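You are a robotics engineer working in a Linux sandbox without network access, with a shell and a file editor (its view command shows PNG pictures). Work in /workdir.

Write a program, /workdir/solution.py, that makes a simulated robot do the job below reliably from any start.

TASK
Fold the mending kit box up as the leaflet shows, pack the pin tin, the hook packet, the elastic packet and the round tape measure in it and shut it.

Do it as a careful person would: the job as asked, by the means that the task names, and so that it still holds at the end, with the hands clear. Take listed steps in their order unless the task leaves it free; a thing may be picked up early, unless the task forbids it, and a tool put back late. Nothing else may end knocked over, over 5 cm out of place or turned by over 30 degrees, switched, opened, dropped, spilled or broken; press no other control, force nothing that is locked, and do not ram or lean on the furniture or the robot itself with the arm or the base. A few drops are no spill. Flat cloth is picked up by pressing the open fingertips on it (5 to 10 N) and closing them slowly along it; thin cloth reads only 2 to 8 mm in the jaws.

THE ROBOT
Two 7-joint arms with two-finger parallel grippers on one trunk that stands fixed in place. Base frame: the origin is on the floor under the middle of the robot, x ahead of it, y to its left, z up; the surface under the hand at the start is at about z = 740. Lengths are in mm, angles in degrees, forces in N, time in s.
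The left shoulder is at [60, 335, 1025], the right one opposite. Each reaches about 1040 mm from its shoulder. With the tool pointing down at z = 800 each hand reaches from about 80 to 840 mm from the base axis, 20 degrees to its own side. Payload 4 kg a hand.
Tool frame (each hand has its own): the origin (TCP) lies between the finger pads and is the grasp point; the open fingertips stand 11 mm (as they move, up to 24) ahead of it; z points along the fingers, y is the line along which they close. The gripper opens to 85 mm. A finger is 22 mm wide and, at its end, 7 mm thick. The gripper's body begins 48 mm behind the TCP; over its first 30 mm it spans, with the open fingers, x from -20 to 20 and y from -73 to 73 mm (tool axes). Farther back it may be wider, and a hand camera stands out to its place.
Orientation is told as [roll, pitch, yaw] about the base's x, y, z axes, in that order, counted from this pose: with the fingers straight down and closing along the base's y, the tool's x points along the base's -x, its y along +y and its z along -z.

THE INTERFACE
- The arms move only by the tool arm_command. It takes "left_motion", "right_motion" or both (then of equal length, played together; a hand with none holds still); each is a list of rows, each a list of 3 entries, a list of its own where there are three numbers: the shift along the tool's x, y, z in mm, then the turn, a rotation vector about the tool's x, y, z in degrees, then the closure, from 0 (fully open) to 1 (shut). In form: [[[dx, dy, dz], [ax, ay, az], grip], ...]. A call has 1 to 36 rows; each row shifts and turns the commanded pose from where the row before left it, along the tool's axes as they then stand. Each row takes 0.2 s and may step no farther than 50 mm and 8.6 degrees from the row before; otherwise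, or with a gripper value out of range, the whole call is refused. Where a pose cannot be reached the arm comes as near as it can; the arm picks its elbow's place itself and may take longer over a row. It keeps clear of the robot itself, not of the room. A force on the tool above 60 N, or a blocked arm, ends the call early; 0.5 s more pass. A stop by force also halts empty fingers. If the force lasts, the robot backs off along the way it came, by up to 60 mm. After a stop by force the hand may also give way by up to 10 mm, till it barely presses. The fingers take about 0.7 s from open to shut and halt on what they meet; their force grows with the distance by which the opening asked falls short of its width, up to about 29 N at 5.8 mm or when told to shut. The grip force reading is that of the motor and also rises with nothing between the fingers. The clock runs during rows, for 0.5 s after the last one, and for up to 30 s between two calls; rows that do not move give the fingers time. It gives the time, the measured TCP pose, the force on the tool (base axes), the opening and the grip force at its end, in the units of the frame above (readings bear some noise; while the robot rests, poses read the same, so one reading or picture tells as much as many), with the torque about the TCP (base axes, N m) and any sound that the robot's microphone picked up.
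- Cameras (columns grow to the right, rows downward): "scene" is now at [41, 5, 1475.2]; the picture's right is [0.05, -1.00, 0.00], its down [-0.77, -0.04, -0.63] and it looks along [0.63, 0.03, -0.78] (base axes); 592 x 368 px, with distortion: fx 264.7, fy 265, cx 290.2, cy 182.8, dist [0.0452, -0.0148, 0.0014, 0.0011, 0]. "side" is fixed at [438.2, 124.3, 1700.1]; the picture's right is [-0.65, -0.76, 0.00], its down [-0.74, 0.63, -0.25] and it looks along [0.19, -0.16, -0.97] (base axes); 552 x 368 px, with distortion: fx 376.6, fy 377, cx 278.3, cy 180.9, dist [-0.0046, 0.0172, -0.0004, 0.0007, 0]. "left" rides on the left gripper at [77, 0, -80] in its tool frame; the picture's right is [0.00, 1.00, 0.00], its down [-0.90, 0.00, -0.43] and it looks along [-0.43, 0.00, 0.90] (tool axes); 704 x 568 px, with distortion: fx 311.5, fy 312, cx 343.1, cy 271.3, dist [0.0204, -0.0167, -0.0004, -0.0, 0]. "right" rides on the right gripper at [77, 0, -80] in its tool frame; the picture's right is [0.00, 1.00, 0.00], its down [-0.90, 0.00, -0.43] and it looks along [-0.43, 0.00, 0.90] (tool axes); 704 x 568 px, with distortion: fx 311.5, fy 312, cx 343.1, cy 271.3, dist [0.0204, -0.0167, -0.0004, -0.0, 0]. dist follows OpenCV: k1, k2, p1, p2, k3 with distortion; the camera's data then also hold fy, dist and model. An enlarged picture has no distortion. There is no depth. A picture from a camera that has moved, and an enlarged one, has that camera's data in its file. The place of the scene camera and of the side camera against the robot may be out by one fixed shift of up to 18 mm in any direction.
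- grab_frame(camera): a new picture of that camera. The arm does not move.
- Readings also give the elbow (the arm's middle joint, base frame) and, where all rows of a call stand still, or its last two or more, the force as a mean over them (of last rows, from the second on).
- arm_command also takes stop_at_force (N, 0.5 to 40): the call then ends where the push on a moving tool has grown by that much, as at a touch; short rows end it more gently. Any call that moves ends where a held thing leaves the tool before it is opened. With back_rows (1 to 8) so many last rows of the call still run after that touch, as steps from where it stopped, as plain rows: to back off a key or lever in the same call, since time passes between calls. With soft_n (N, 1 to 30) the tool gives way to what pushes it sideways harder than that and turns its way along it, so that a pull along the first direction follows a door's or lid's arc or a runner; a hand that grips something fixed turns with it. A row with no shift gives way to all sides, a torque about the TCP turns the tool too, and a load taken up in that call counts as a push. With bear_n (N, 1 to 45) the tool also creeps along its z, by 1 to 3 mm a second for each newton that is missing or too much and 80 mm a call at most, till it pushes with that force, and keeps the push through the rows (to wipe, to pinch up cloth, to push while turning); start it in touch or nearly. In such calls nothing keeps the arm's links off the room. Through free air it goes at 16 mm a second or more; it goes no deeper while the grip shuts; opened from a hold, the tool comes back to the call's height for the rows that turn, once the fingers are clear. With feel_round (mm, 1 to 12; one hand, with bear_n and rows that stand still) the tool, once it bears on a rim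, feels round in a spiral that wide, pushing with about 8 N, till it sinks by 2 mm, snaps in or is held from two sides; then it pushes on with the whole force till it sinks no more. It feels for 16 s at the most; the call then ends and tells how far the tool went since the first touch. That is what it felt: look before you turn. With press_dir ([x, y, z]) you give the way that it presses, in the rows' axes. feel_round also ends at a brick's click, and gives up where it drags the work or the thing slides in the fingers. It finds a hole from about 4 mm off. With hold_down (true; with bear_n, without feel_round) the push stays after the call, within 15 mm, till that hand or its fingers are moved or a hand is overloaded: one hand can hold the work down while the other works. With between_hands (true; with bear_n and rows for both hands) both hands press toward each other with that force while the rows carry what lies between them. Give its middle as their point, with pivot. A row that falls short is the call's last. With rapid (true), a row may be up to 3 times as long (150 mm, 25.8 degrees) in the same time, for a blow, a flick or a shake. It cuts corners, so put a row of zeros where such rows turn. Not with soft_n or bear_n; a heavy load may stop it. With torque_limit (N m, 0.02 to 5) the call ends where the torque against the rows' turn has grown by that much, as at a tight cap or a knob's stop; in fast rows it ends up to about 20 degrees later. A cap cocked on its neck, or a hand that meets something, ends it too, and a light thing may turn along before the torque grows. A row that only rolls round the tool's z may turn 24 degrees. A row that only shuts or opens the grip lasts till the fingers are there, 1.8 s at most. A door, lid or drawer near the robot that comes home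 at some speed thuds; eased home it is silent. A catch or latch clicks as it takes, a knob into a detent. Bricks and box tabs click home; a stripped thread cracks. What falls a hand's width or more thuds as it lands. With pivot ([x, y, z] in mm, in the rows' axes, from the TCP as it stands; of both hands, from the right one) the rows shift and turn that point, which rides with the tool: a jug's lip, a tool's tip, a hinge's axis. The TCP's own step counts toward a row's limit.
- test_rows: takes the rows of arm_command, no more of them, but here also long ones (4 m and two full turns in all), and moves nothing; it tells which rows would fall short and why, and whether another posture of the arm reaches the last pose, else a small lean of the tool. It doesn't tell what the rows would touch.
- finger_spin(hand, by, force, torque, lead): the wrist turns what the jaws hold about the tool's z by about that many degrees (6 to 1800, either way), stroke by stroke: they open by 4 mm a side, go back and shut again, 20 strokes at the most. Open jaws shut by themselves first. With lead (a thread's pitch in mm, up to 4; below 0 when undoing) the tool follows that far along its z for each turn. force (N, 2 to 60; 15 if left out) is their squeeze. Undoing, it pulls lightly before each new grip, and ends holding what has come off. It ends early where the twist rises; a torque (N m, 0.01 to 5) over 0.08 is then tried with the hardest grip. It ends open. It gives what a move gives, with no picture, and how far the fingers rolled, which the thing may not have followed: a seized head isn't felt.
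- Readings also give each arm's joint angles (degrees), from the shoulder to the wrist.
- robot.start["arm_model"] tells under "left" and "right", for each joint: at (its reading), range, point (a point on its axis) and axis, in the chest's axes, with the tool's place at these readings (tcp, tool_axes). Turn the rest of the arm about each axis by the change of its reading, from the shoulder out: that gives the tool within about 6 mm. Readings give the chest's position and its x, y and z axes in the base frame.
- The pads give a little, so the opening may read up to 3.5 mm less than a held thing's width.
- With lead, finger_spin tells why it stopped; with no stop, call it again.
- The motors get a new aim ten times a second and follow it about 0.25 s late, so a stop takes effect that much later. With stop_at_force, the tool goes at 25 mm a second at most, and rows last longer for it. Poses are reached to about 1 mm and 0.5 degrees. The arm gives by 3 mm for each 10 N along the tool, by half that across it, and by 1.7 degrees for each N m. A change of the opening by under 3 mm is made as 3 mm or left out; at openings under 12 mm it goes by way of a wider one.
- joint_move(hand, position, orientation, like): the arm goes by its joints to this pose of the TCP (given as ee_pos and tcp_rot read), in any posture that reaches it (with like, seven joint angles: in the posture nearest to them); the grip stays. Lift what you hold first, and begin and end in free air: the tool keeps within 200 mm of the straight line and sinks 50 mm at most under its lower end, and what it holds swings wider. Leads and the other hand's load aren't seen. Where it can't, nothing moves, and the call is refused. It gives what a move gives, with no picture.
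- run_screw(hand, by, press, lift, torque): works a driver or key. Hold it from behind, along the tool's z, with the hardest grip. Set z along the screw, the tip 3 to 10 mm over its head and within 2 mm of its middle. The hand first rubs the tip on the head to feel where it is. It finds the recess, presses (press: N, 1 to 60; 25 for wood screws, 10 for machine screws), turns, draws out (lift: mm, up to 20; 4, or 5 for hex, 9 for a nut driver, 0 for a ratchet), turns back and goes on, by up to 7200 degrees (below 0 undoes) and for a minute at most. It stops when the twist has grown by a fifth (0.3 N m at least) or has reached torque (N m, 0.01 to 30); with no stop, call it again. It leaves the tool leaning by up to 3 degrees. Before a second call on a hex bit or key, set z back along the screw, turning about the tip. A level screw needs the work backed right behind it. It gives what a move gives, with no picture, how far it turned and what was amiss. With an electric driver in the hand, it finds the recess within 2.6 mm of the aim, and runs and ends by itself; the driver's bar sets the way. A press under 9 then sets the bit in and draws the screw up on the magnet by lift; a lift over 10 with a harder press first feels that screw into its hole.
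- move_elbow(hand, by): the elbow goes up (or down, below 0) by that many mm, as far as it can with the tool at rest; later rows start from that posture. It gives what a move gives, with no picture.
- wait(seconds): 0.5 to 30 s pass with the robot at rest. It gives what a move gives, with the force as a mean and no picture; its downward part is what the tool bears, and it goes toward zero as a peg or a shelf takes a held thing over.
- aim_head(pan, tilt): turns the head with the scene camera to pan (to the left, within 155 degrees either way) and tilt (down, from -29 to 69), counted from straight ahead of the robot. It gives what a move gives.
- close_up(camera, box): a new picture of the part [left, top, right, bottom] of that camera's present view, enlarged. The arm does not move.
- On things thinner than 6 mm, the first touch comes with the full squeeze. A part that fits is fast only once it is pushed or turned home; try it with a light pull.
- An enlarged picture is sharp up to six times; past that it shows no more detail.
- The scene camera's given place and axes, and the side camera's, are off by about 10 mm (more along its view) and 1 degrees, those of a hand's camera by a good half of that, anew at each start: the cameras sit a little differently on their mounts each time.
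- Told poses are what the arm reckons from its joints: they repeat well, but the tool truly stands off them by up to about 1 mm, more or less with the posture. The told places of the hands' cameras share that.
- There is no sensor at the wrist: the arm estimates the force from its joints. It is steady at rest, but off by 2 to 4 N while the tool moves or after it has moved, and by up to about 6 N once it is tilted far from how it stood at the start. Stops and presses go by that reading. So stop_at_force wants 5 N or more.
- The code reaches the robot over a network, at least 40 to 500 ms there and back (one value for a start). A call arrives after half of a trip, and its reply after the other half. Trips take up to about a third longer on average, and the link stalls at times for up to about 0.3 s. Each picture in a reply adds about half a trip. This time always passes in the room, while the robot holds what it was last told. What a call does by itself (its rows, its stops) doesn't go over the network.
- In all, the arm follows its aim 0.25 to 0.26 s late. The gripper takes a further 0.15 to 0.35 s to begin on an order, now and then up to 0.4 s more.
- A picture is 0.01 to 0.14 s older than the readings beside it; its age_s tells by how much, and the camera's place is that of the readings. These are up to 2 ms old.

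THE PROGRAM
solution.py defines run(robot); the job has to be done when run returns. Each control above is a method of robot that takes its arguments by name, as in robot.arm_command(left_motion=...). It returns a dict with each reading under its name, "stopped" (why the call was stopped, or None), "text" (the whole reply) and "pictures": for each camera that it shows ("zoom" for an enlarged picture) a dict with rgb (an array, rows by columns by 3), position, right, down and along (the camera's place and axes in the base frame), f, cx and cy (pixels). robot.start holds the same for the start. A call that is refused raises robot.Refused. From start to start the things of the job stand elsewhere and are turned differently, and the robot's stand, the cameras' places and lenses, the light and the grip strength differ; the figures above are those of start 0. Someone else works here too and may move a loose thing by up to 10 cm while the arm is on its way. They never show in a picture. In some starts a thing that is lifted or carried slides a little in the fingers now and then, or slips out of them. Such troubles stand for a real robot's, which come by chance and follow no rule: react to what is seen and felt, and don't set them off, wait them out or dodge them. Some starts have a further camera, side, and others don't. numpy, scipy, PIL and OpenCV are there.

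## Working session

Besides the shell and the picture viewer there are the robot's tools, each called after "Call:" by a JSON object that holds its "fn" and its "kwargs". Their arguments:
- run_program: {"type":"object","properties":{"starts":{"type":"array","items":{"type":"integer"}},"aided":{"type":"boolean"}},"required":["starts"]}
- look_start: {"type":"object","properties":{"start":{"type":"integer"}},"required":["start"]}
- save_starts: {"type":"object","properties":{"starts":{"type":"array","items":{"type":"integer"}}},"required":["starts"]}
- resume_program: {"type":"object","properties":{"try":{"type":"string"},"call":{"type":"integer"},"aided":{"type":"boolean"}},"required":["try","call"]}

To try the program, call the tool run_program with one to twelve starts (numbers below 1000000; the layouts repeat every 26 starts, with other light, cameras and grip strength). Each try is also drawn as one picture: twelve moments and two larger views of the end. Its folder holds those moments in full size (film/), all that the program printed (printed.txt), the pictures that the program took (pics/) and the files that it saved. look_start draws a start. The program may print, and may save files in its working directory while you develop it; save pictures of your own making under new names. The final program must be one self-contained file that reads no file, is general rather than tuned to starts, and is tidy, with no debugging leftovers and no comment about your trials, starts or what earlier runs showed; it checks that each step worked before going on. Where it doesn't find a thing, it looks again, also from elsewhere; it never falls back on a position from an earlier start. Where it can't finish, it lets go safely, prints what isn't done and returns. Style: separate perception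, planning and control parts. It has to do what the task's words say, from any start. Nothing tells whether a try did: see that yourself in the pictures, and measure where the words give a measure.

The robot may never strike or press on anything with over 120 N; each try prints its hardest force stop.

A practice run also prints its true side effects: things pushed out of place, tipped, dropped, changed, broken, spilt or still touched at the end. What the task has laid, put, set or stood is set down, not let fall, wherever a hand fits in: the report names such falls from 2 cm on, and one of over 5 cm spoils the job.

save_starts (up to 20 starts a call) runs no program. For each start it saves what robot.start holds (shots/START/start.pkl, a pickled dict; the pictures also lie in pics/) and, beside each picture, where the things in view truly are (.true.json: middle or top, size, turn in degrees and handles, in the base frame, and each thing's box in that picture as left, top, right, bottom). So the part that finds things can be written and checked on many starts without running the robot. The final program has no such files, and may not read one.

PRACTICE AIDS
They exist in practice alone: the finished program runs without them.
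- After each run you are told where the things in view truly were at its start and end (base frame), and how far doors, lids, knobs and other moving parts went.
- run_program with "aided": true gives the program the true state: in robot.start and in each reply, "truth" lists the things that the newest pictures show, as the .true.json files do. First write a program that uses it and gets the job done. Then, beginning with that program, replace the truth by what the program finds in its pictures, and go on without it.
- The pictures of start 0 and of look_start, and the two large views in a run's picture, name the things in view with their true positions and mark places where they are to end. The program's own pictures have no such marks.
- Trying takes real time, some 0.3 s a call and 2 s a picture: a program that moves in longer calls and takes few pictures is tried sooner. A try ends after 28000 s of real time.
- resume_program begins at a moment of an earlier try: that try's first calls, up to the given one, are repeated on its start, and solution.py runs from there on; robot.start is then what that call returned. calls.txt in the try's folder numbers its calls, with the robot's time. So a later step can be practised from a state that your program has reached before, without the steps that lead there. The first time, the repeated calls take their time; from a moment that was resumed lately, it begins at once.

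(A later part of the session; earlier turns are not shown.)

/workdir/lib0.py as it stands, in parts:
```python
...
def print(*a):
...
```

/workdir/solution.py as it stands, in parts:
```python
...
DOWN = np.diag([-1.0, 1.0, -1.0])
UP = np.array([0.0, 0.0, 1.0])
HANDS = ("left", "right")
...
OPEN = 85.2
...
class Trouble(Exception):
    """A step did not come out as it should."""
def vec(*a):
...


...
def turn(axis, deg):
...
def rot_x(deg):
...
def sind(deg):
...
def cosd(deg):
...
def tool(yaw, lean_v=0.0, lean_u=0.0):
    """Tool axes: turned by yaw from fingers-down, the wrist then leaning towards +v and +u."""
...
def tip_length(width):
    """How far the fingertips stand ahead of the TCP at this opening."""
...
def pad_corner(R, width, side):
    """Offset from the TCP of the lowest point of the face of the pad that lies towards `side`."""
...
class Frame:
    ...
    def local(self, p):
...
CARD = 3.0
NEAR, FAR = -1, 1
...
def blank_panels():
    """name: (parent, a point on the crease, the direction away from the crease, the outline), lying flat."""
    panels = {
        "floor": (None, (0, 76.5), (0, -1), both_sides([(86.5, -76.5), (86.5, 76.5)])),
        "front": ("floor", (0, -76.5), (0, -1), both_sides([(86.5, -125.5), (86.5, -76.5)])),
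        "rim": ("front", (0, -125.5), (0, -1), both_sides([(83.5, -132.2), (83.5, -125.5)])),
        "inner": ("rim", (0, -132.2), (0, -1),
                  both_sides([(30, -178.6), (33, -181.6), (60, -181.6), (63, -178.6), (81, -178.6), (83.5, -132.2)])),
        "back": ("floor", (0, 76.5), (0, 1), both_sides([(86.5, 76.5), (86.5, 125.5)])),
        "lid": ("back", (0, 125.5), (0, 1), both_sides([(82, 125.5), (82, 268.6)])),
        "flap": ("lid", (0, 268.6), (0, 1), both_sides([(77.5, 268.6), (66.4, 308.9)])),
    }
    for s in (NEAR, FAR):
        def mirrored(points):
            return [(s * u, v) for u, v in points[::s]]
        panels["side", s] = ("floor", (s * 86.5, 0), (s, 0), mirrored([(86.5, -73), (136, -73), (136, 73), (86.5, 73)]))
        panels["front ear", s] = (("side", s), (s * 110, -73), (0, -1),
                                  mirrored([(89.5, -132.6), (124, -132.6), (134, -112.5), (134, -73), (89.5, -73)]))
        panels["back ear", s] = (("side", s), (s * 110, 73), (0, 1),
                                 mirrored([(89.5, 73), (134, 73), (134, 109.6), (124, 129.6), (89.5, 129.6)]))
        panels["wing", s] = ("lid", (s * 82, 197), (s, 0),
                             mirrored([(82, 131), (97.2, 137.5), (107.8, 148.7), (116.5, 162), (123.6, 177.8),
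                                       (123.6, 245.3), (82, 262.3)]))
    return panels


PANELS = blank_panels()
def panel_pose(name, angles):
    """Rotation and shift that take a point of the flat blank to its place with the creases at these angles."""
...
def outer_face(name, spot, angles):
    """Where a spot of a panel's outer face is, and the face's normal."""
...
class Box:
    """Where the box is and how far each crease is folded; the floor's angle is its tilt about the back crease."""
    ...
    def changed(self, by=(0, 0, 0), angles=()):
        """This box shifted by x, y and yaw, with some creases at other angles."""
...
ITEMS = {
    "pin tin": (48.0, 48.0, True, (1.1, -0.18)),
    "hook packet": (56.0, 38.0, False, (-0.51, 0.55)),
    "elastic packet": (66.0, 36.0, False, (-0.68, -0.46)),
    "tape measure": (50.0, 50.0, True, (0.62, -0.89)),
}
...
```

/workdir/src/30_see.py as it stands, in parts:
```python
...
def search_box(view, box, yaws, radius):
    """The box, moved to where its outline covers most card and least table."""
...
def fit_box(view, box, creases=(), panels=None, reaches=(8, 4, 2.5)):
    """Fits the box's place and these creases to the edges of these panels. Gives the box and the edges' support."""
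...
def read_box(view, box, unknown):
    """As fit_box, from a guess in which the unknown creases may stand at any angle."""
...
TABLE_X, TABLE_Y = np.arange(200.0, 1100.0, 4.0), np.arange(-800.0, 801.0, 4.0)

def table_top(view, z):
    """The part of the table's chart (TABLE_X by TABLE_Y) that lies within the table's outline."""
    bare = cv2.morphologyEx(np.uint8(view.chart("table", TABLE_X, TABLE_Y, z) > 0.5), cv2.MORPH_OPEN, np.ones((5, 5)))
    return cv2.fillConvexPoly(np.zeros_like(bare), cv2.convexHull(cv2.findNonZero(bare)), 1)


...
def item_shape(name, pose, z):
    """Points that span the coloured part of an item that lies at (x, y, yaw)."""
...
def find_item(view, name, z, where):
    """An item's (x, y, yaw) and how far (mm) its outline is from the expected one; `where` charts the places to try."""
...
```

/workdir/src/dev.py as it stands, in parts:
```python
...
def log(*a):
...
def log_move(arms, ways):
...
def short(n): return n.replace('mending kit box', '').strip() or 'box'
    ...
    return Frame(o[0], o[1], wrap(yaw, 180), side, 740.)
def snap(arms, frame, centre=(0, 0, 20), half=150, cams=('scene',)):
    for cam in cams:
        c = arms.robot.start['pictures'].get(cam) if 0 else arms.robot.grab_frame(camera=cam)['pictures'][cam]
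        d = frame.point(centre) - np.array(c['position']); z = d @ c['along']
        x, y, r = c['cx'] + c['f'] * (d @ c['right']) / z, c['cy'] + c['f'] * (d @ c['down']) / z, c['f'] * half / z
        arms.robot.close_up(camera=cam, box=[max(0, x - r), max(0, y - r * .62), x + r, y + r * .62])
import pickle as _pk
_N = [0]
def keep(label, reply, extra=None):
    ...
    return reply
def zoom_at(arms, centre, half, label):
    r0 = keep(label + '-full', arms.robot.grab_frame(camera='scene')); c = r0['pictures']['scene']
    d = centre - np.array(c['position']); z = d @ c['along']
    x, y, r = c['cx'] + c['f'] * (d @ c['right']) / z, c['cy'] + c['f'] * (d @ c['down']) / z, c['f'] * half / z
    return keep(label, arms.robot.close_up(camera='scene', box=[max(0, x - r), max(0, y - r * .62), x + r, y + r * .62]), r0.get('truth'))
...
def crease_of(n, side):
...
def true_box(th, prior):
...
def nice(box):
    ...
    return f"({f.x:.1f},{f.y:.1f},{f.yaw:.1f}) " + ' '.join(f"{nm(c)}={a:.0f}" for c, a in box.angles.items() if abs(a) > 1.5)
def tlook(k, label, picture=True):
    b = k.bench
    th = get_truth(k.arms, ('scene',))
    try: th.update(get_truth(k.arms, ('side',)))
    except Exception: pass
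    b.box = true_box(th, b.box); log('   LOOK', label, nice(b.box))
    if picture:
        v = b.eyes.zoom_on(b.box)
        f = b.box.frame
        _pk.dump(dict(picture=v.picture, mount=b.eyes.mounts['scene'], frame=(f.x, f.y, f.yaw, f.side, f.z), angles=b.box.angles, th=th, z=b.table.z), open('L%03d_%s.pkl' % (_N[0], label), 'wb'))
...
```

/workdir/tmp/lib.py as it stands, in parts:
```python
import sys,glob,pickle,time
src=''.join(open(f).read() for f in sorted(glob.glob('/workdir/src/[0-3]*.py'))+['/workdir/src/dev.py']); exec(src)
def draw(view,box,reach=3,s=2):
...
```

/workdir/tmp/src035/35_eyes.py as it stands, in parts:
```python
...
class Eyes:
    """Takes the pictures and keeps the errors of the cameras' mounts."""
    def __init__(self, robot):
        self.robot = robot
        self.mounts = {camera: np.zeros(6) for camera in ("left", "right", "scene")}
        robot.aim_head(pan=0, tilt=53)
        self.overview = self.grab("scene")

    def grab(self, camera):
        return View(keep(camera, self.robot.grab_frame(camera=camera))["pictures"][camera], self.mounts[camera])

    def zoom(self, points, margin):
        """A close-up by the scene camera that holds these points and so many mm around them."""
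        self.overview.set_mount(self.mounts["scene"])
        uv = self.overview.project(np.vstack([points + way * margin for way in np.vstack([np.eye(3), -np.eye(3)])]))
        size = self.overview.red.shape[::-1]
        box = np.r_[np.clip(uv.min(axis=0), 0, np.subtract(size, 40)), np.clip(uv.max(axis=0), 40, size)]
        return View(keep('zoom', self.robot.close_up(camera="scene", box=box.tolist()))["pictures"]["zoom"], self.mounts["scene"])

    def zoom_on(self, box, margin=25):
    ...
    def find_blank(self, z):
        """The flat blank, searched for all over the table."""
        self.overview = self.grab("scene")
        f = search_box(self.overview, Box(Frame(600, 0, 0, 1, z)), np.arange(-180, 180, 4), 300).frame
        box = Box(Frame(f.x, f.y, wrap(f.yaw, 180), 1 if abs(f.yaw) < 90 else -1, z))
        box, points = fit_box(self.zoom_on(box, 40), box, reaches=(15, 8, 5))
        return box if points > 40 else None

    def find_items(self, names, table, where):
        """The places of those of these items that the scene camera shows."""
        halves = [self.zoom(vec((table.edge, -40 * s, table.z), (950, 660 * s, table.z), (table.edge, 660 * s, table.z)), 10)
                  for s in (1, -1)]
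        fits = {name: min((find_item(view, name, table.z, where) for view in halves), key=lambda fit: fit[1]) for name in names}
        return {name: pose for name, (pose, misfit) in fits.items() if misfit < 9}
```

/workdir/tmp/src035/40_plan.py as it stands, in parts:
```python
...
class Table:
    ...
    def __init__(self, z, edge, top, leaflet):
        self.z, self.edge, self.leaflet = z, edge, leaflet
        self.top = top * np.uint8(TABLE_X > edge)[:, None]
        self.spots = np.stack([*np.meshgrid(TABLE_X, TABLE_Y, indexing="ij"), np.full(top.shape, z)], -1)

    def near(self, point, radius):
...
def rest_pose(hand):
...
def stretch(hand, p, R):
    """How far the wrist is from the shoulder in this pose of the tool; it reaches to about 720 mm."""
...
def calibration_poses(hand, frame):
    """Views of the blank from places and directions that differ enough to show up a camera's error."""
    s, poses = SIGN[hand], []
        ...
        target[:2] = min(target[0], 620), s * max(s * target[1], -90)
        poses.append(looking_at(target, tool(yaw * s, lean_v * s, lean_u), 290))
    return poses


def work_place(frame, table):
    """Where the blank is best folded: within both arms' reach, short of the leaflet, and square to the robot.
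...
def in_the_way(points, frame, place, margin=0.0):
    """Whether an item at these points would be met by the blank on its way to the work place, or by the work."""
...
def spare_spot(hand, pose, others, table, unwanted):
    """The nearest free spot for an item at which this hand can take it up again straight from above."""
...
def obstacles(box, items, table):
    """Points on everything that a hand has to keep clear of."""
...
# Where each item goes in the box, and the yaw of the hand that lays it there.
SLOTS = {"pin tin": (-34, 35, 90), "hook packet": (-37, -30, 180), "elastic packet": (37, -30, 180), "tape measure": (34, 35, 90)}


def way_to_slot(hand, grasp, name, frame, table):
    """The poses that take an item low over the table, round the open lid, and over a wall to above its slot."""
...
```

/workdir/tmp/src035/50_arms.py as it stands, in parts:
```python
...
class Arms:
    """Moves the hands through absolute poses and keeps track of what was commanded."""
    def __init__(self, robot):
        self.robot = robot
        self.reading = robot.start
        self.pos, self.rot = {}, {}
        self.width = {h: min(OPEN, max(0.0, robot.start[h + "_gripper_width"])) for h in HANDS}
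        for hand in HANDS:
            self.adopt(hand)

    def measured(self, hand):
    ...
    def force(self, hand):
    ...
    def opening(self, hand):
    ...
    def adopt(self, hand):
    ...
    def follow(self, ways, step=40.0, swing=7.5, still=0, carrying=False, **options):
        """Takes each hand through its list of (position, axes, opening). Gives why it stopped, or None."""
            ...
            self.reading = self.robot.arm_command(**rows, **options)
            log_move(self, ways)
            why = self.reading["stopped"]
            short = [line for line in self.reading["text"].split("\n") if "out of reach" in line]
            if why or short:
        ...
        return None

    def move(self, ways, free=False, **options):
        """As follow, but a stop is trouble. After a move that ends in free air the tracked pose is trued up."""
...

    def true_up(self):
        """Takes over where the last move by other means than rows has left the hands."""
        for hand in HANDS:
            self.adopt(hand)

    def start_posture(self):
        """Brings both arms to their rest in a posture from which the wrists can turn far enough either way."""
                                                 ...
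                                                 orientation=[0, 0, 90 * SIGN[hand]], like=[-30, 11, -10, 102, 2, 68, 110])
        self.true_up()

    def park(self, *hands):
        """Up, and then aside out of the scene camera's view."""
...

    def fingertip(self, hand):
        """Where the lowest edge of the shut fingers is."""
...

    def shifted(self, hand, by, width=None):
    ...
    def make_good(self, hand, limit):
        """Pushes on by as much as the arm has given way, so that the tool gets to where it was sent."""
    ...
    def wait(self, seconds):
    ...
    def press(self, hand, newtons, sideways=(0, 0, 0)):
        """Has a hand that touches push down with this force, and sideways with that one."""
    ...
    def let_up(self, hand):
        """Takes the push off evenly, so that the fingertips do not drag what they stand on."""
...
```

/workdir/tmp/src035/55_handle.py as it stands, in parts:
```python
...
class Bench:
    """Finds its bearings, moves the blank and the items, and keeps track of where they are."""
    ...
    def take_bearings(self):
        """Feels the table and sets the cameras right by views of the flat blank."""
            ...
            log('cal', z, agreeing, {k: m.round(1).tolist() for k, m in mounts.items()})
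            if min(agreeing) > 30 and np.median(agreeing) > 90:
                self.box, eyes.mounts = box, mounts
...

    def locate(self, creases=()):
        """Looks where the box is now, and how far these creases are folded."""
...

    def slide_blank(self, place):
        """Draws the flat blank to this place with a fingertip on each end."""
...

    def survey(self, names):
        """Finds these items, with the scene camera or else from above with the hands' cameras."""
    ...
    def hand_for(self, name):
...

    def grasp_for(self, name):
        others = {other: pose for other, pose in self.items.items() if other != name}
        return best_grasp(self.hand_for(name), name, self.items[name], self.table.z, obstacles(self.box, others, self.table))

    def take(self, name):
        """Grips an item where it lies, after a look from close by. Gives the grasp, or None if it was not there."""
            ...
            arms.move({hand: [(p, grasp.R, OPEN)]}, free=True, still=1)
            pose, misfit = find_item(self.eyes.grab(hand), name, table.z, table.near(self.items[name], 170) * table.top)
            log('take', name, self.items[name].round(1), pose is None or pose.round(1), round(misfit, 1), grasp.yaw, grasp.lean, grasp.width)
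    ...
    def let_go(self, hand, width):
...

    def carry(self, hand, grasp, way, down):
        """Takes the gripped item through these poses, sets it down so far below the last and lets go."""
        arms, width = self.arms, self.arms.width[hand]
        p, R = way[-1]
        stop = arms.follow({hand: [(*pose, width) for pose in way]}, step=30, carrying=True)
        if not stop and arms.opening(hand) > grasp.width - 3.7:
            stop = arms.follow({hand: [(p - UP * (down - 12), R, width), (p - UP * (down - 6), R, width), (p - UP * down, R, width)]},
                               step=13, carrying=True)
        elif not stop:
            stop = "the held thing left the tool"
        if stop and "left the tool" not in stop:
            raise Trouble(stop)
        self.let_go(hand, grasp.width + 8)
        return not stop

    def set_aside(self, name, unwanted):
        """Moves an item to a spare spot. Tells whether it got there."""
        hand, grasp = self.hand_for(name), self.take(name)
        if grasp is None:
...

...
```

```bash
cd /workdir && cat > src/45_paths.py <<'E'

# ---------------------------------------------------------------- planning: the hands' poses on the box
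def leaning(R, towards, deg):
    """These tool axes with the wrist leaning further towards a level direction."""
    return turn(np.cross(UP, towards), deg) @ R


def fingertip_against(point, normal, R):
    """TCP at which the shut fingertips touch a face at this point."""
    x, y, z = R.T
    stand_off = 7 * abs(normal @ x) + 6.5 * abs(normal @ y) + 4 * np.hypot(normal @ x, normal @ z)
    return point + normal * stand_off - z * (tip_length(0) - 4)


def pad_against(point, normal, R, width, side):
    """TCP at which the tip of the pad that lies towards `side` touches a face at this point."""
    x, y, z = R.T
    stand_off = 9 * abs(normal @ x) + 1.25 * abs(normal @ y) + 2.0
    return point + normal * stand_off - z * (tip_length(width) - 2) - y * np.sign(y @ side) * (width / 2 + 3.25)


def on_flap(radius, angle):
    """(Outwards from the crease, up from the table) of a point of the outer face of a flap at this angle."""
    return radius * cosd(angle) + CARD / 2 * sind(angle), CARD / 2 * (1 - cosd(angle)) + radius * sind(angle)


FORWARD = vec(0, -1, 0)
ACROSS_FRONT = tool(-180)
SHUTTING_WIDTH = 80.0


class Poses:
    """Poses (position, axes, opening) of the hands on a box with this frame."""

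    def __init__(self, frame):
        self.frame = frame

    def tcp(self, point, R, width):
        return (*self.frame.pose(point, R), width)

    def at(self, point, R, width=0, side=(0, 0, 0)):
        """With the lowest edge of a pad at this point."""
        return self.tcp(vec(*point) - pad_corner(R, width, vec(*side)), R, width)

    def aside(self, hand):
        """Off the hand's own end of the box, where it hides nothing of it."""
        if hand == self.frame.lid_hand:
            return self.at((0, 380, 190), tool(110, 35))
        return self.at((0, -270, 150), tool(-110, -35))

    def touching(self, name, spot, angles, R, gap=0.0):
        """With the shut fingertips on a spot of a panel's outer face."""
        point, normal = outer_face(name, spot, angles)
        return self.tcp(fingertip_against(point + normal * gap, normal, R), R, 0)

    def pad(self, crease, out, R):
        """Gives poses of the outer pad from (outwards from a crease, up from the table, lean outwards, opening)."""
        crease, out = vec(*crease, 0), vec(*out, 0)
        return lambda o, z, lean, width=OPEN: self.at(crease + out * o + UP * z, leaning(R, out, lean), width, out)

    def astride_ear(self, ear, angle, width, up=0.0):
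        end, s = (1 if ear[0] == "back ear" else -1), ear[1]
        R, t = panel_pose(ear, {("side", s): 89, ear: angle})
        point = R @ vec(s * 110, end * 119, CARD / 2) + t
        return self.tcp(vec(*point[:2], 14 + tip_length(0) + up), tool(end * (180 - 90 * s + s * max(angle, -12))), width)

    def behind_inner(self, front, curl, lean, gap=0.0):
        angles = {"front": front, "rim": curl, "inner": curl}
        return self.touching("inner", (0, -165), angles, leaning(ACROSS_FRONT, FORWARD, lean), gap)

    def astride_front(self, z, width, tipped=0.0):
        """Over the finished front wall, with the box tipped by so much about that wall's foot."""
        foot, Q = vec(0, -78, 0), rot_x(tipped)
        return self.tcp(foot + Q @ vec(0, 4.8, z + tip_length(0)) + UP * tipped * 0.1, Q @ ACROSS_FRONT, width)

    def under_lid(self, back):
        return self.touching("lid", (0, 240), {"back": back, "lid": back * 0.12}, tool(90, np.interp(back, [25, 90], [60, 40])))

    def inside_lid(self, back, gap=0.0):
        R = tool(-90, -40)
        point, normal = outer_face("lid", (0, 165), {"back": back})
        return self.tcp(fingertip_against(point - normal * (CARD + gap), -normal, R), R, 0)

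    def on_rim(self, tilt, gap=0.0):
        """On top of the front wall, with the box tilted about its back crease."""
        return self.at(vec(0, 76.5, 0) + rot_x(-tilt) @ vec(0, -156.5, 52 + gap), tool(-90, -15))

    def before_front(self, gap, up=0.0):
        R = tool(-180, -62)
        return self.tcp(fingertip_against(vec(0, -78 - gap, 36 + up), FORWARD, R), R, 0)

    def before_flap(self, lid, flap, radius, gap=0.0):
        return self.touching("flap", (0, 268.6 + radius), {"back": 90, "lid": lid, "flap": flap}, tool(-180, -62), gap)

    def behind_lid(self, back, lid, radius, lean, gap=0.0):
        """With the foremost of the open fingers on the lid's outer face."""
        R = tool(180, lean)
        point, normal = outer_face("lid", (0, 125.5 + radius), {"back": back, "lid": lid})
        return self.tcp(pad_against(point + normal * gap, normal, R, SHUTTING_WIDTH, FORWARD), R, SHUTTING_WIDTH)

    def astride_hinge(self, lid, gap=0.0):
        """With one finger on the lid, and the other behind the back wall to keep it upright."""
        lean = 35 - (lid - 64) * 0.68
        p, R = self.frame.local(self.behind_lid(90, lid, 70, lean)[0]), tool(180, lean)
        behind = pad_against(vec(0, 76.5 + gap, 0), -FORWARD, R, SHUTTING_WIDTH, -FORWARD)
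        along = vec(0, -sind(lid), cosd(lid))
        return self.tcp(p + along * (behind[1] - p[1]) / along[1], R, SHUTTING_WIDTH)

    def moved(self, pose, by):
        return pose[0] + self.frame.axes @ vec(*by), pose[1], pose[2]
E
cat > src/60_fold.py <<'E'

# ---------------------------------------------------------------- control: folding and shutting
class Folder:
    """Works the creases: one hand holds the box while the other folds, and a look follows each fold.

    Card springs back to a good half of the angle it was bent to, so each crease is bent well past its place.
    """

    def __init__(self, bench):
        self.bench, self.arms = bench, bench.arms
        self.holder, self.push = None, 0

    @property
    def frame(self):
        return self.bench.box.frame

    @property
    def poses(self):
        return Poses(self.frame)

    def angle(self, crease):
        return self.bench.box.angles.get(crease, 0)

    def step_aside(self, hand):
        arms, pose = self.arms, self.poses.aside(hand)
        arms.move({hand: [arms.shifted(hand, UP * max(0, pose[0][2] - 70 - arms.pos[hand][2])), pose]}, free=True)

    def repeat(self, hands, action, expected, least, complaint):
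        """Does a fold until a look shows the creases in `least` at those angles or more."""
        for _ in range(3):
            try:
                if self.holder:
                    self.arms.press(self.holder, self.push)
                action()
            except Trouble:
                self.arms.back_off(*hands)
            for hand in hands:
                self.step_aside(hand)
            self.bench.locate(expected, list(least))
            if all(self.angle(crease) >= angle for crease, angle in least.items()):
                return
        raise Trouble(complaint)

    def hold(self, hand, spot, R, newtons):
        """Presses the box to the table at this spot."""
        arms = self.arms
        for _ in range(3):
            poses = self.poses
            arms.move({hand: [poses.at((*spot[:2], 90), R)]}, free=True)
            arms.move({hand: [poses.at(spot + UP * 9, R), poses.at(spot, R)]}, step=20)
            arms.press(hand, newtons)
            self.holder, self.push = hand, newtons
            self.bench.locate()
            if np.linalg.norm(arms.fingertip(hand) - self.frame.point(spot)) < 8:
                return
            self.release()
            self.bench.locate()
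        raise Trouble("the box cannot be held down")

    def release(self):
        hand, self.holder = self.holder, None
        self.arms.let_up(hand)
        self.step_aside(hand)

    def pry(self, hand, pose, out, length, angle):
        """Lifts a flap that lies flat by the friction of a pad on its edge; it stays a little open."""
        arms, out, radius = self.arms, self.frame.axes @ vec(*out, 0), length - 10
        arms.press(self.holder, self.push, out * 6)
        for _ in range(3):
            arms.move({hand: [pose(length + 8, 8, 3)]}, free=True)
            z = -2.0 - 1.5 * out[0]
            arms.move({hand: [pose(length + 5, z, 3), pose(radius, z, 3)]}, step=5)
            arms.move({hand: [pose(*(vec(*on_flap(radius, a)) + (0, z + 1)), 3) for a in np.arange(0, angle + 1, 4)]})
            lifted = arms.force(hand) @ out > 4.5
            arms.move({hand: [pose(*on_flap(length + 10, angle), 3), pose(length + 12, 12, 3)]}, step=8, free=True)
            if lifted:
                return

    def fold_flap(self, hand, crease, middle, length, R, angle, dwell):
        """Gets a pad under a flap of a panel that lies on the table, and bends the flap over to this angle."""
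        arms, out, radius = self.arms, PANELS[crease][2], length - 9
        pose = self.poses.pad(middle, out, R)
        arms.move({hand: [pose(length + 8, 80, 3)]}, free=True)
        if self.angle(crease) < 14:
            self.pry(hand, pose, out, length, 40)
        else:
            arms.move({hand: [pose(length + 12, 12, 3)]}, step=20, free=True)
        arc = [pose(*on_flap(radius, a), np.interp(a, [10, 40, 110], [14, 22, 8]), np.interp(a, [40, 120], [OPEN, 30]))
               for a in np.r_[10:angle:10, angle]]
        arms.move({hand: [pose(length + 4, 1.5, 10), pose(radius, 1.5, 14)] + arc}, step=8)
        arms.make_good(hand, 38)
        arms.wait(dwell)
        clear = 0.58 * angle - 10
        back = [pose(*on_flap(radius, a), 8, 30) for a in np.r_[angle - 15:clear:-15]]
        arms.move({hand: back + [pose(max(12, on_flap(length + 6, clear)[0]), length + 25, 8, 30)]}, step=15, free=True)

    def fold_ear(self, hand, ear):
        """Grips an ear from above and rolls it inwards about its crease."""
        arms, poses = self.arms, self.poses
        start, angle = max(self.angle(ear), -35), 153 if ear[0] == "front ear" else 150
        arms.move({hand: [poses.astride_ear(ear, start, 44, 55)]}, free=True)
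        arms.move({hand: [poses.astride_ear(ear, start, 44)]}, step=15)
        arms.move({hand: [poses.astride_ear(ear, start, 0)]})
        arms.move({hand: [poses.astride_ear(ear, a, 0) for a in np.r_[start + 9:angle:7, angle]]})
        arms.wait(5)
        arms.move({hand: [poses.astride_ear(ear, a, 0) for a in np.r_[angle:88:-7, 88]]})
        arms.move({hand: [poses.astride_ear(ear, 88, 24)]})
        arms.move({hand: [poses.astride_ear(ear, 88, 24, 55)]}, step=20, free=True)

    def fold_ears(self, hand, kind):
        for s in (FAR, NEAR):
            self.repeat([hand], lambda: self.fold_ear(hand, (kind, s)), {("side", s): 90}, {(kind, s): 78},
                        f"a {kind} does not stay in")

    def raise_front(self, hand):
        arms, pose = self.arms, self.poses.pad((0, -129), FORWARD[:2], ACROSS_FRONT)
        arms.move({hand: [self.poses.at((0, -150, 120), ACROSS_FRONT, OPEN), pose(57, 80, 3)]}, free=True)
        self.pry(hand, pose, FORWARD[:2], 49, 48)
        way = [pose(55, 2.5, 25), pose(38, 2.5, 25)]
        for front in range(5, 86, 10):
            point, _ = outer_face("inner", (0, -162), {"front": front, "rim": 5, "inner": 8})
            way.append(pose(-129 - point[1], point[2], np.interp(front, [5, 45], [25, 40])))
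        arms.move({hand: way}, step=10)
        arms.move({hand: [pose(30, 75, 45), pose(95, 60, 45)]}, step=15, free=True)

    def curl_inner(self, hand):
        """Stands the front wall up and bends the inner wall over the ears."""
        arms, poses = self.arms, self.poses
        first = poses.behind_inner(25, 6, 60, 6)
        arms.move({hand: [poses.moved(first, FORWARD * 50)]}, step=25, free=True)
        arms.move({hand: [first]}, step=15, free=True)
        rise = [poses.behind_inner(front, 6, np.interp(front, [25, 60], [60, 45])) for front in np.linspace(25, 90, 9)]
        curl = [poses.behind_inner(90, a, np.interp(a, [20, 60], [45, 15])) for a in range(12, 73, 6)]
        arms.move({hand: rise + curl}, step=10)
        arms.wait(5)
        arms.move({hand: curl[:5:-1] + [poses.behind_inner(60, 35, 40, 25)]}, step=15, free=True)
        arms.move({hand: [poses.pad((0, -76.5), FORWARD[:2], ACROSS_FRONT)(100, 70, 45)]}, step=15, free=True)

    def lock_front(self, hand):
        """Stands the front wall up with one finger while the other draws the inner wall down to the slots."""
        arms, pose = self.arms, self.poses.pad((0, -76.5), FORWARD[:2], ACROSS_FRONT)
        arms.move({hand: [pose(100, 70, 45)]}, free=True)
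        arms.move({hand: [pose(85, 18, 45), pose(*on_flap(37, 25), 45)]}, step=15, free=True)
        arms.move({hand: [pose(*on_flap(37, a), 45) for a in np.r_[30:91:7.5]] + [pose(-2, 38, 45)]})
        arms.move({hand: [pose(-2, 38, 45, 50)]}, step=2)
        arms.move({hand: [pose(-1, 38, 20, 44), pose(0, 33, 0, 38), pose(0.5, 5, 0, 38)]}, step=5, swing=4)
        for width in (30, 24, 18, 12):
            arms.move({hand: [pose(0.5, 4, 0, width)]}, still=3)
        arms.move({hand: [(*pose(1.5, 4, 0, 10)[:2], 0)]}, still=3)
        arms.move({hand: [arms.shifted(hand, 0, 30)]})
        arms.move({hand: [arms.shifted(hand, UP * 70)]}, free=True)
        self.press_rim(hand, 16)

    def press_rim(self, hand, depth):
        """Pushes the tabs of the inner wall into their slots."""
        arms, poses = self.arms, self.poses
        arms.move({hand: [poses.at((0, -71, 80), ACROSS_FRONT)]}, free=True, still=3)
        arms.move({hand: [poses.at((0, -71, 58), ACROSS_FRONT)]}, step=10)
        arms.move({hand: [poses.at((0, -71, 52 - depth), ACROSS_FRONT)]}, step=4, still=2)
        arms.move({hand: [poses.at((0, -71, 80), ACROSS_FRONT)]}, step=10, free=True)

    def raise_back(self):
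        """Tips the box by its front wall, so that the other hand gets under the lid and can stand the back wall up."""
        arms, poses, lid_hand, front_hand = self.arms, self.poses, self.frame.lid_hand, self.frame.front_hand
        flat = tool(90, 60)
        arms.move({lid_hand: [poses.at((0, 345, 130), flat)], front_hand: [poses.astride_front(75, 34)]}, free=True)
        arms.move({front_hand: [poses.astride_front(18, 34)]}, step=15)
        arms.move({front_hand: [poses.astride_front(18, 0)]})
        if not 5 < arms.opening(front_hand) < 15:
            raise Trouble("the front wall is not in the grip")
        arms.move({front_hand: [poses.astride_front(18, 0, a) for a in (4, 8, 12, 15)]})
        arms.move({lid_hand: [poses.at((0, 335, 12), flat), poses.at((0, 250, 12), flat)]}, step=20, free=True)
        arms.move({front_hand: [poses.astride_front(18, 0, a) for a in (12, 8, 4, 0)]})
        arms.move({lid_hand: [poses.under_lid(a) for a in range(10, 91, 5)]}, step=15)
        arms.wait(3)
        away = [poses.at((0, 345, 70), flat), poses.at((0, 380, 200), flat)]
        arms.move({lid_hand: [poses.under_lid(a) for a in range(85, 24, -10)] + away}, step=20, free=True)
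        arms.move({front_hand: [arms.shifted(front_hand, 0, 34)]})
        arms.move({front_hand: [arms.shifted(front_hand, UP * 70)]}, step=20, free=True)

    def lay_lid_back(self, hand):
        """Presses the lid flat on the table again, which tilts the body up behind the hand."""
        arms = self.arms
        for _ in range(3):
            poses, back = self.poses, self.angle("back")
            arms.move({hand: [poses.inside_lid(back + 12, 90)]}, free=True)
            arms.move({hand: [poses.inside_lid(back + 12, 5)] + [poses.inside_lid(a) for a in np.linspace(back + 8, 0, 9)]}, step=12)
            arms.press(hand, 40)
            self.holder, self.push = hand, 40
            self.bench.locate({"floor": back - 4, "back": back - 4, "lid": 0})
            if np.linalg.norm(arms.fingertip(hand) - self.frame.point((0, 165, CARD))) < 15:
                return
            self.set_level(hand)
        raise Trouble("the lid cannot be held down")

    def set_level(self, hand):
        """Lets the lid rise and brings the body back down on the table."""
        arms, self.holder = self.arms, None
        arms.let_up(hand)
        arms.move({hand: [self.poses.inside_lid(a) for a in range(6, 55, 6)] + [self.poses.inside_lid(54, 100)]}, step=12, free=True)
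        for _ in range(3):
            poses = self.poses
            arms.move({hand: [poses.on_rim(48, 10)]}, free=True)
            arms.move({hand: [poses.on_rim(a) for a in range(48, -1, -6)]}, step=12)
            arms.move({hand: [poses.on_rim(0, 15), poses.on_rim(0, 90)]}, step=25, free=True)
            self.step_aside(hand)
            self.bench.locate({"floor": 0, "lid": 2})
            if self.angle("floor") < 5:
                return
        raise Trouble("the box does not stand level")

    def tuck_lid(self):
        """One hand swings the lid down, while the other first steadies the box and then guides the flap inside."""
        arms, poses, lid_hand, front_hand = self.arms, self.poses, self.frame.lid_hand, self.frame.front_hand
        arms.move({front_hand: [poses.before_front(30, 100)]}, free=True)
        arms.move({front_hand: [poses.before_front(30), poses.before_front(0.5)]}, step=20, free=True)
        first = poses.behind_lid(30, 0, 115, 60, 5)
        arms.move({lid_hand: [poses.moved(first, (0, 70, 150))]}, free=True)
        arms.move({lid_hand: [poses.moved(first, (0, 70, 0)), first]}, step=25, free=True)
        swing = [poses.behind_lid(a, (a - 35) * 0.2, 115, np.interp(a, [35, 90], [60, 45])) for a in range(35, 91, 5)]
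        swing += [poses.behind_lid(90, a, 115, np.interp(a, [11, 45], [45, 38])) for a in range(15, 46, 5)]
        arms.move({lid_hand: swing}, step=15)
        arms.move({lid_hand: [poses.behind_lid(90, 50, 95, 37), poses.astride_hinge(56, 14), poses.astride_hinge(64, 10),
                              poses.astride_hinge(64)]}, step=6)
        ready = poses.before_flap(64, 45, 30, 12)
        arms.move({front_hand: [poses.before_front(50), poses.moved(ready, FORWARD * 45), ready]}, step=15, free=True)
        arms.move({front_hand: [poses.before_flap(64, a, 30, min(0, (80 - a) / 5)) for a in range(45, 106, 5)]}, step=4)
        lids = range(66, 79, 2)
        arms.move({lid_hand: [poses.astride_hinge(a) for a in lids],
                   front_hand: [poses.before_flap(a, 106, np.interp(a, [64, 78], [30, 16]), -5) for a in lids]})
        arms.move({lid_hand: [poses.astride_hinge(a) for a in range(80, 87, 2)]}, still=1)
        arms.move({front_hand: [poses.moved(arms.shifted(front_hand, 0), (0, -30, 8))]}, step=6)
        arms.move({lid_hand: [poses.astride_hinge(a) for a in range(88, 95, 2)]})
        arms.move({lid_hand: [arms.shifted(lid_hand, UP * 3, OPEN)]})
        here = arms.shifted(lid_hand, 0)
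        arms.move({lid_hand: [poses.moved(here, (0, 8, 20)), poses.moved(here, (0, 100, 150))]}, step=15, free=True)

    def press_lid(self, hand):
        """Presses the tucked lid flush; the flap holds it there."""
        arms, poses, R = self.arms, self.poses, tool(-180, -20)
        arms.move({hand: [poses.at((0, -110, 130), R), poses.at((0, -50, 95), R)]}, free=True)
        arms.move({hand: [poses.at((0, -50, 70), R), poses.at((0, -50, 51), R)]}, step=5)
        arms.make_good(hand, 14)
        arms.wait(4)
        arms.move({hand: [poses.at((0, -50, 80), R)]}, step=10, free=True)

    # The leaflet's steps.
    def sides(self):
        hand = self.frame.front_hand
        self.hold(self.frame.lid_hand, vec(0, 60, CARD), tool(90, 40), 40)
        for s in (NEAR, FAR):
            self.repeat([hand], lambda: self.fold_flap(hand, ("side", s), (86.5 * s, 12), 48.5, tool(-90, -40), 160, 4),
                        {("front ear", s): -43, ("back ear", s): -43}, {("side", s): 88}, "a side does not stay up")

    def front_ears(self):
        self.fold_ears(self.frame.front_hand, "front ear")

    def front_wall(self):
        hand = self.frame.front_hand
        self.release()
        self.hold(self.frame.lid_hand, vec(0, 30, CARD), tool(90, 40), 40)
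        self.repeat([hand], lambda: self.raise_front(hand), {"inner": 9}, {"front": 24}, "the front wall does not come up")

    def inner_wall(self):
        hand, clicks = self.frame.front_hand, self.arms.clicks
        self.repeat([hand], lambda: self.curl_inner(hand), {"rim": 57, "inner": 17}, {"front": 35, "rim": 35},
                    "the inner wall does not bend over")
        self.repeat([hand], lambda: self.lock_front(hand), {"front": 89, "rim": 93, "inner": 86}, {"front": 82},
                    "the inner wall does not stay in its slots")
        for depth in (20, 24):
            if self.arms.clicks < clicks + 2:
                self.press_rim(hand, depth)
                self.step_aside(hand)
        self.release()
        self.bench.locate()

    def back_ears(self):
        self.hold(self.frame.front_hand, vec(0, -73, 52), tool(-90, -40), 30)
        self.fold_ears(self.frame.lid_hand, "back ear")
        self.release()
        self.bench.locate()

    def back_wall(self):
        self.repeat(HANDS, self.raise_back, {"lid": 3}, {"back": 28}, "the back wall does not come up")

    def wings_and_flap(self):
        hand = self.frame.lid_hand
        self.lay_lid_back(self.frame.front_hand)
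        for s in (NEAR, FAR):
            self.repeat([hand], lambda: self.fold_flap(hand, ("wing", s), (82 * s, 213), 41, tool(90, 35), 158, 4),
                        {}, {("wing", s): 86}, "a wing does not stay up")
        self.repeat([hand], lambda: self.fold_flap(hand, "flap", (0, 268.6), 40, tool(180), 97, 2),
                    {}, {"flap": 40}, "the lid's flap does not stay up")
        self.set_level(self.frame.front_hand)

    def shut(self):
        hand = self.frame.front_hand
        self.repeat(HANDS, self.tuck_lid, {"back": 88, "lid": 90, "flap": 85}, {"lid": 74}, "the lid's flap does not go in")
        self.repeat([hand], lambda: self.press_lid(hand), {}, {"lid": 85}, "the lid does not stay shut")
        self.arms.park()
E
cat > src/90_main.py <<'E'

# ---------------------------------------------------------------- the job
def run(robot):
    arms = Arms(robot)
    bench = Bench(arms, Eyes(robot))
    folder = Folder(bench)
    steps = [("laying the blank ready", bench.prepare),
             ("folding up the sides", folder.sides),
             ("folding in the front ears", folder.front_ears),
             ("raising the front wall", folder.front_wall),
             ("locking the inner wall", folder.inner_wall),
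             ("folding in the back ears", folder.back_ears),
             ("raising the back wall", folder.back_wall),
             ("folding the lid's wings and flap", folder.wings_and_flap),
             *((f"packing the {name}", lambda name=name: bench.pack(name)) for name in ITEMS),
             ("checking the contents", bench.check_contents),
             ("shutting the lid", folder.shut)]
    for number, (_, step) in enumerate(steps):
        try:
            step()
        except (Trouble, robot.Refused) as trouble:
            print(f"Stopped: {trouble}. Not done: " + "; ".join(what for what, _ in steps[number:]) + ".")
            arms.withdraw()
            return
    print("The box is folded, packed and shut.")
E
python3 - <<'E'
import re
s=open('/workdir/src/50_arms.py').read()
s=s.replace("            log_move(self, ways)\n","")
s=s.replace("""        self.pos, self.rot = {}, {}
""","""        self.pos, self.rot, self.clicks = {}, {}, 0
""")
s=s.replace("""            why = self.reading["stopped"]
""","""            self.clicks += sum(line.count("click") for line in self.reading["text"].split("\\n") if line.startswith("heard"))
            why = self.reading["stopped"]
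""")
s=s.replace('''    def true_up(self):
        """Takes over where the last move by other means than rows has left the hands."""
        for hand in HANDS:
            self.adopt(hand)

''','')
s=s.replace("""        self.true_up()
""","""        for hand in HANDS:
            self.adopt(hand)
""")
s=s.replace('''    def fingertip(self, hand):''','''    def back_off(self, *hands):
        """Lets go of whatever these hands touch or grip, and lifts them."""
        for hand in hands:
            self.adopt(hand)
            if self.opening(hand) > 2:
                self.follow({hand: [self.shifted(hand, 0, min(OPEN, self.opening(hand) + 14))]}, still=1)
            self.follow({hand: [self.shifted(hand, UP * 90)]}, step=15)

    def withdraw(self):
        self.back_off(*HANDS)
        self.follow({h: [self.shifted(h, UP * 100), rest_pose(h)] for h in HANDS}, step=25)

    def fingertip(self, hand):''')
open('/workdir/src/50_arms.py','w').write(s)

s=open('/workdir/src/35_eyes.py').read()
s=s.replace('keep(camera, self.robot.grab_frame(camera=camera))','self.robot.grab_frame(camera=camera)').replace("""keep('zoom', self.robot.close_up(camera="scene", box=box.tolist()))""",'self.robot.close_up(camera="scene", box=box.tolist())')
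s=s.replace("""        robot.aim_head(pan=0, tilt=53)
        self.overview = self.grab("scene")
""","""        self.overview = None
""")
s=s.replace('''        self.overview = self.grab("scene")
        f = search''','''        self.robot.aim_head(pan=0, tilt=53)
        self.overview = self.grab("scene")
        f = search''')
s=s.replace("box, points = fit_box(self.zoom_on(box, 40), box, reaches=(15, 8, 5))\n        return box if points > 40 else None","box, support = fit_box(self.zoom_on(box, 40), box, reaches=(15, 8, 5))\n        return box if support > 20 else None")
s=s.replace('''    def find_items(self''','''    def find_box(self, before, expected, unknown):
        """The box after a step that should have brought some creases to the expected angles; it may have been moved."""
        for attempt in range(4):
            guess = before.changed(angles=expected)
            view = self.zoom_on(guess, 25 + 40 * attempt)
            searched = search_box(view, guess, np.arange(-12, 13, 3) * (1 + attempt), 130)
            fits = [read_box(view, box, unknown) for box in (guess, searched)]
            if expected:
                box, support = read_box(view, before, unknown)
                fits.append((box, support - 30))
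            box, support = max(fits, key=lambda fit: fit[1])
            if support > 120 and np.linalg.norm(box.frame.origin - before.frame.origin) < 25:
                return box
            before = Box((box if support > 60 else searched).frame, before.angles)
        return None

    def find_packed(self, name, box):
        """An item's place inside the box, or None."""
        frame = box.frame
        view = self.zoom(frame.point([(u, v, 25) for u in (-90, 90) for v in (-80, 80)]), 30)
        u, v, _ = np.moveaxis(frame.local(chart_points(frame.z)), -1, 0)
        pose, misfit = find_item(view, name, frame.z + CARD, (np.abs(u) < 84) & (np.abs(v) < 72))
        return pose if misfit < 8 else None

    def find_items(self''')
open('/workdir/src/35_eyes.py','w').write(s)

s=open('/workdir/src/30_see.py').read()
s=s.replace('''def table_top(view, z):''','''def chart_points(z):
    return np.stack(np.broadcast_arrays(TABLE_X[:, None], TABLE_Y, z), -1)


def table_top(view, z):''')
open('/workdir/src/30_see.py','w').write(s)

s=open('/workdir/src/40_plan.py').read()
s=s.replace('''np.stack([*np.meshgrid(TABLE_X, TABLE_Y, indexing="ij"), np.full(top.shape, z)], -1)''','chart_points(z)')
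s=s.replace("lean_u), 290))","lean_u), 200))")
s=s.replace('''SLOTS = {"pin tin": (-34, 35, 90), "hook packet": (-37, -30, 180), "elastic packet": (37, -30, 180), "tape measure": (34, 35, 90)}
''','''SLOTS = {"pin tin": (-33, 36, 90), "hook packet": (-37, -25, 180), "elastic packet": (37, -25, 180), "tape measure": (32, 36, 90)}


def in_body(pose, frame):
    u, v, _ = frame.local((*pose[:2], 0))
    return abs(u) < 86 and abs(v) < 76


def clear_of_walls(name, pose, frame):
    """Whether an item in the box leaves room for the lid's wings and flap."""
    u, v, _ = frame.local(item_shape(name, pose, frame.z)).T
    return np.abs(u).max() < 77 and v.min() > -58
''')
open('/workdir/src/40_plan.py','w').write(s)

s=open('/workdir/src/55_handle.py').read()
s=re.sub(r" *log\(.*\n","",s)
s=s.replace("min(agreeing) > 30 and np.median(agreeing) > 90","min(agreeing) > 15 and np.median(agreeing) > 60")
old=s[s.index("    def locate(self"):s.index("    def slide_blank")]
s=s.replace(old,'''    def locate(self, expected=(), unknown=()):
        """Looks where the box is now, and how far its creases are folded."""
        box = self.eyes.find_box(self.box, expected, unknown)
        if box is None:
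            raise Trouble("the box is not to be seen")
        self.box = box
        return box

''')
s=s.replace('''    def grasp_for(self, name):''','''    def level_of(self, name):
        """The height of what an item lies on."""
        return self.table.z + CARD * in_body(self.items[name], self.box.frame)

    def grasp_for(self, name):''')
s=s.replace("self.items[name], self.table.z, obstacles(","self.items[name], self.level_of(name), obstacles(")
s=s.replace("find_item(self.eyes.grab(hand), name, table.z, table.near(","find_item(self.eyes.grab(hand), name, self.level_of(name), table.near(")
old=s[s.index("    def carry(self"):s.index("    def set_aside")]
s=s.replace(old,'''    def carry(self, hand, grasp, way, down):
        """Takes the gripped item through these poses, sets it down so far below the last, and tells if all went well."""
        arms, width = self.arms, self.arms.width[hand]
        p, R = way[-1]

        def holding():
            return arms.opening(hand) > grasp.width - 3.7

        stop = arms.follow({hand: [(*pose, width) for pose in way]}, step=30, carrying=True) or not holding()
        if not stop:
            stop = arms.follow({hand: [(p - UP * (down - rest), R, width) for rest in (12, 6, 0)]}, step=13, carrying=True)
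        elif holding() and "left the tool" not in str(stop):
            lowest = self.table.z + grasp.offset[2] - arms.pos[hand][2]
            arms.follow({hand: [arms.shifted(hand, UP * lowest)]}, step=5, carrying=True, stop_at_force=12)
        self.let_go(hand, grasp.width + 8)
        return not stop

''')
old=s[s.index("    def set_aside"):]
s=s.replace(old,'''    def set_aside(self, name, grasp, unwanted):
        """Moves the gripped item to a spare spot. Tells whether it got there."""
        hand = self.hand_for(name)
        others = [pose for other, pose in self.items.items() if other != name]
        spot = spare_spot(hand, self.items[name], others, self.table, unwanted)
        up = 66 if in_body(self.items[name], self.box.frame) else 28
        way = [(point + grasp.offset + UP * up, grasp.R) for point in (vec(*self.items[name][:2], spot[2]), spot)]
        self.items[name] = vec(*spot[:2], self.items[name][2])
        return self.carry(hand, grasp, way, up)

    def clear_the_way(self, place):
        """Sets aside the items that the blank or the hands would meet, and brings far ones nearer."""
        def awkward(name):
            point = vec(*self.items[name][:2], 0)
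            return in_the_way(point, self.box.frame, place) or stretch(self.hand_for(name), point + UP * (place.z + 90), DOWN) > 700

        for _ in range(6):
            self.survey(ITEMS)
            names = sorted(filter(awkward, self.items), key=lambda name: -abs(self.items[name][1]))
            if not names:
                return
            for name in names:
                grasp = self.take(name)
                if not grasp or not self.set_aside(name, grasp, in_the_way(self.table.spots, self.box.frame, place, 14)):
                    break
            self.arms.park()
            self.locate()
        raise Trouble("the items cannot be set aside")

    def prepare(self):
        self.arms.start_posture()
        self.take_bearings()
        place = work_place(self.box.frame, self.table)
        self.clear_the_way(place)
        self.slide_blank(place)

    def pack(self, name):
        """Lays an item in its slot; one that can only be gripped awkwardly is first moved to a better place."""
        for attempt in range(7):
            frame = self.box.frame
            if not in_body(self.items[name], frame):
                self.survey([name])
            try:
                grasp = self.take(name)
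                if grasp and (grasp.lean or grasp.width > ITEMS[name][1]):
                    self.set_aside(name, grasp, in_the_way(self.table.spots, frame, frame, 14) | self.table.near(self.items[name], 60))
                elif grasp:
                    hand = self.hand_for(name)
                    self.carry(hand, grasp, way_to_slot(hand, grasp, name, frame, self.table), 64 - CARD + 0.5)
            except Trouble:
                self.arms.withdraw()
            self.arms.park()
            frame = self.locate().frame
            pose = self.eyes.find_packed(name, self.box)
            if pose is None:
                self.survey([name])
                continue
            self.items[name] = pose
            in_slot = np.linalg.norm(frame.local((*pose[:2], 0))[:2] - SLOTS[name][:2]) < 10
            if clear_of_walls(name, pose, frame) and (in_slot or attempt > 2):
                return
        raise Trouble(f"the {name} does not get into the box")

    def check_contents(self):
        for name in ITEMS:
            if self.eyes.find_packed(name, self.box) is None:
                self.survey([name])
                self.pack(name)
''')
open('/workdir/src/55_handle.py','w').write(s)
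E
python3 - <<'E'
s=open('/workdir/src/dev.py').read()
s=s[:s.index('def snap(')]+s[s.index('import pickle as _pk'):s.index('def zoom_at')]+s[s.index('TNAME ='):s.index('def tlook')]
s+='''
def _hook(cls, name, after):
    old = getattr(cls, name)
    def new(self, *a, **k):
        r = old(self, *a, **k); after(self, r, *a, **k); return r
    setattr(cls, name, new)
class _Spy:
    def __init__(self, robot): self._r = robot; self.last = None
    def __getattr__(self, n):
        f = getattr(self._r, n)
        if n in ('grab_frame', 'close_up'):
            def g(**k):
                self.last = keep('zoom' if n == 'close_up' else k['camera'], f(**k)); return self.last
            return g
        if n == 'arm_command':
            def g(**k):
                r = f(**k); self.arms.reading = r; log_move(self.arms, [h for h in HANDS if h + '_motion' in k]); return r
            return g
        return f
def _state(b):
    _pk.dump(dict(mounts=b.eyes.mounts, table=(b.table.z, b.table.edge, b.table.top, b.table.leaflet), items=b.items, frame=(lambda f: (f.x, f.y, f.yaw, f.side, f.z))(b.box.frame), angles=b.box.angles, width=b.arms.width), open('S%03d.pkl' % _N[0], 'wb'))
def _located(b, box, expected=(), unknown=()):
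    th = {short(t['name']): t for t in b.eyes.robot.last.get('truth', [])}
    log('   LOOK', _N[0], nice(box)); _state(b)
    if th:
        t = true_box(th, box); f, g = box.frame, t.frame
        log('   ERR', np.round([f.x - g.x, f.y - g.y, f.yaw - g.yaw], 1), {k: v['now'] for k, v in th.items() if 'now' in v and abs(v['now'] - box.angles.get(crease_of(k, f.side), 0)) > 3})
def dev_hooks():
    global fit_mounts, find_item
    _hook(Bench, 'locate', _located)
    _hook(Arms, '__init__', lambda a, r, robot: setattr(robot, 'arms', a))
    _hook(Bench, 'survey', lambda b, r, names: log('   survey', {n: b.items[n].round().tolist() for n in names}))
    _hook(Bench, 'take', lambda b, g, name: log('   take', name, b.items[name].round(1), g and (round(g.yaw), g.lean, g.width)))
    _hook(Bench, 'take_bearings', lambda b, r: log('   bearings', round(b.table.z, 1), b.table.edge, b.table.leaflet[:, 0].min(initial=2000)))
    _hook(Eyes, 'find_packed', lambda e, p, name, box: log('   packed', name, None if p is None else box.frame.local((*p[:2], 0))[:2].round(1)))
    _hook(Trouble, '__init__', lambda t, r, why: log('   TROUBLE', why))
    _hook(Folder, 'repeat', lambda k, r, *a: log('   done:', a[-1]))
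    fm = fit_mounts
    def fit_mounts(*a):
        r = fm(*a); log('   cal', [int(n) for n in r[2]]); return r
'''
open('/workdir/src/dev.py','w').write(s)
E
cat > exp.py <<'E'
_run = run
def run(robot):
    dev_hooks(); _run(_Spy(robot))
E
./mk.sh exp.py; python3 -m pyflakes solution.py 2>/dev/null | head
```

```text
(no output)
```

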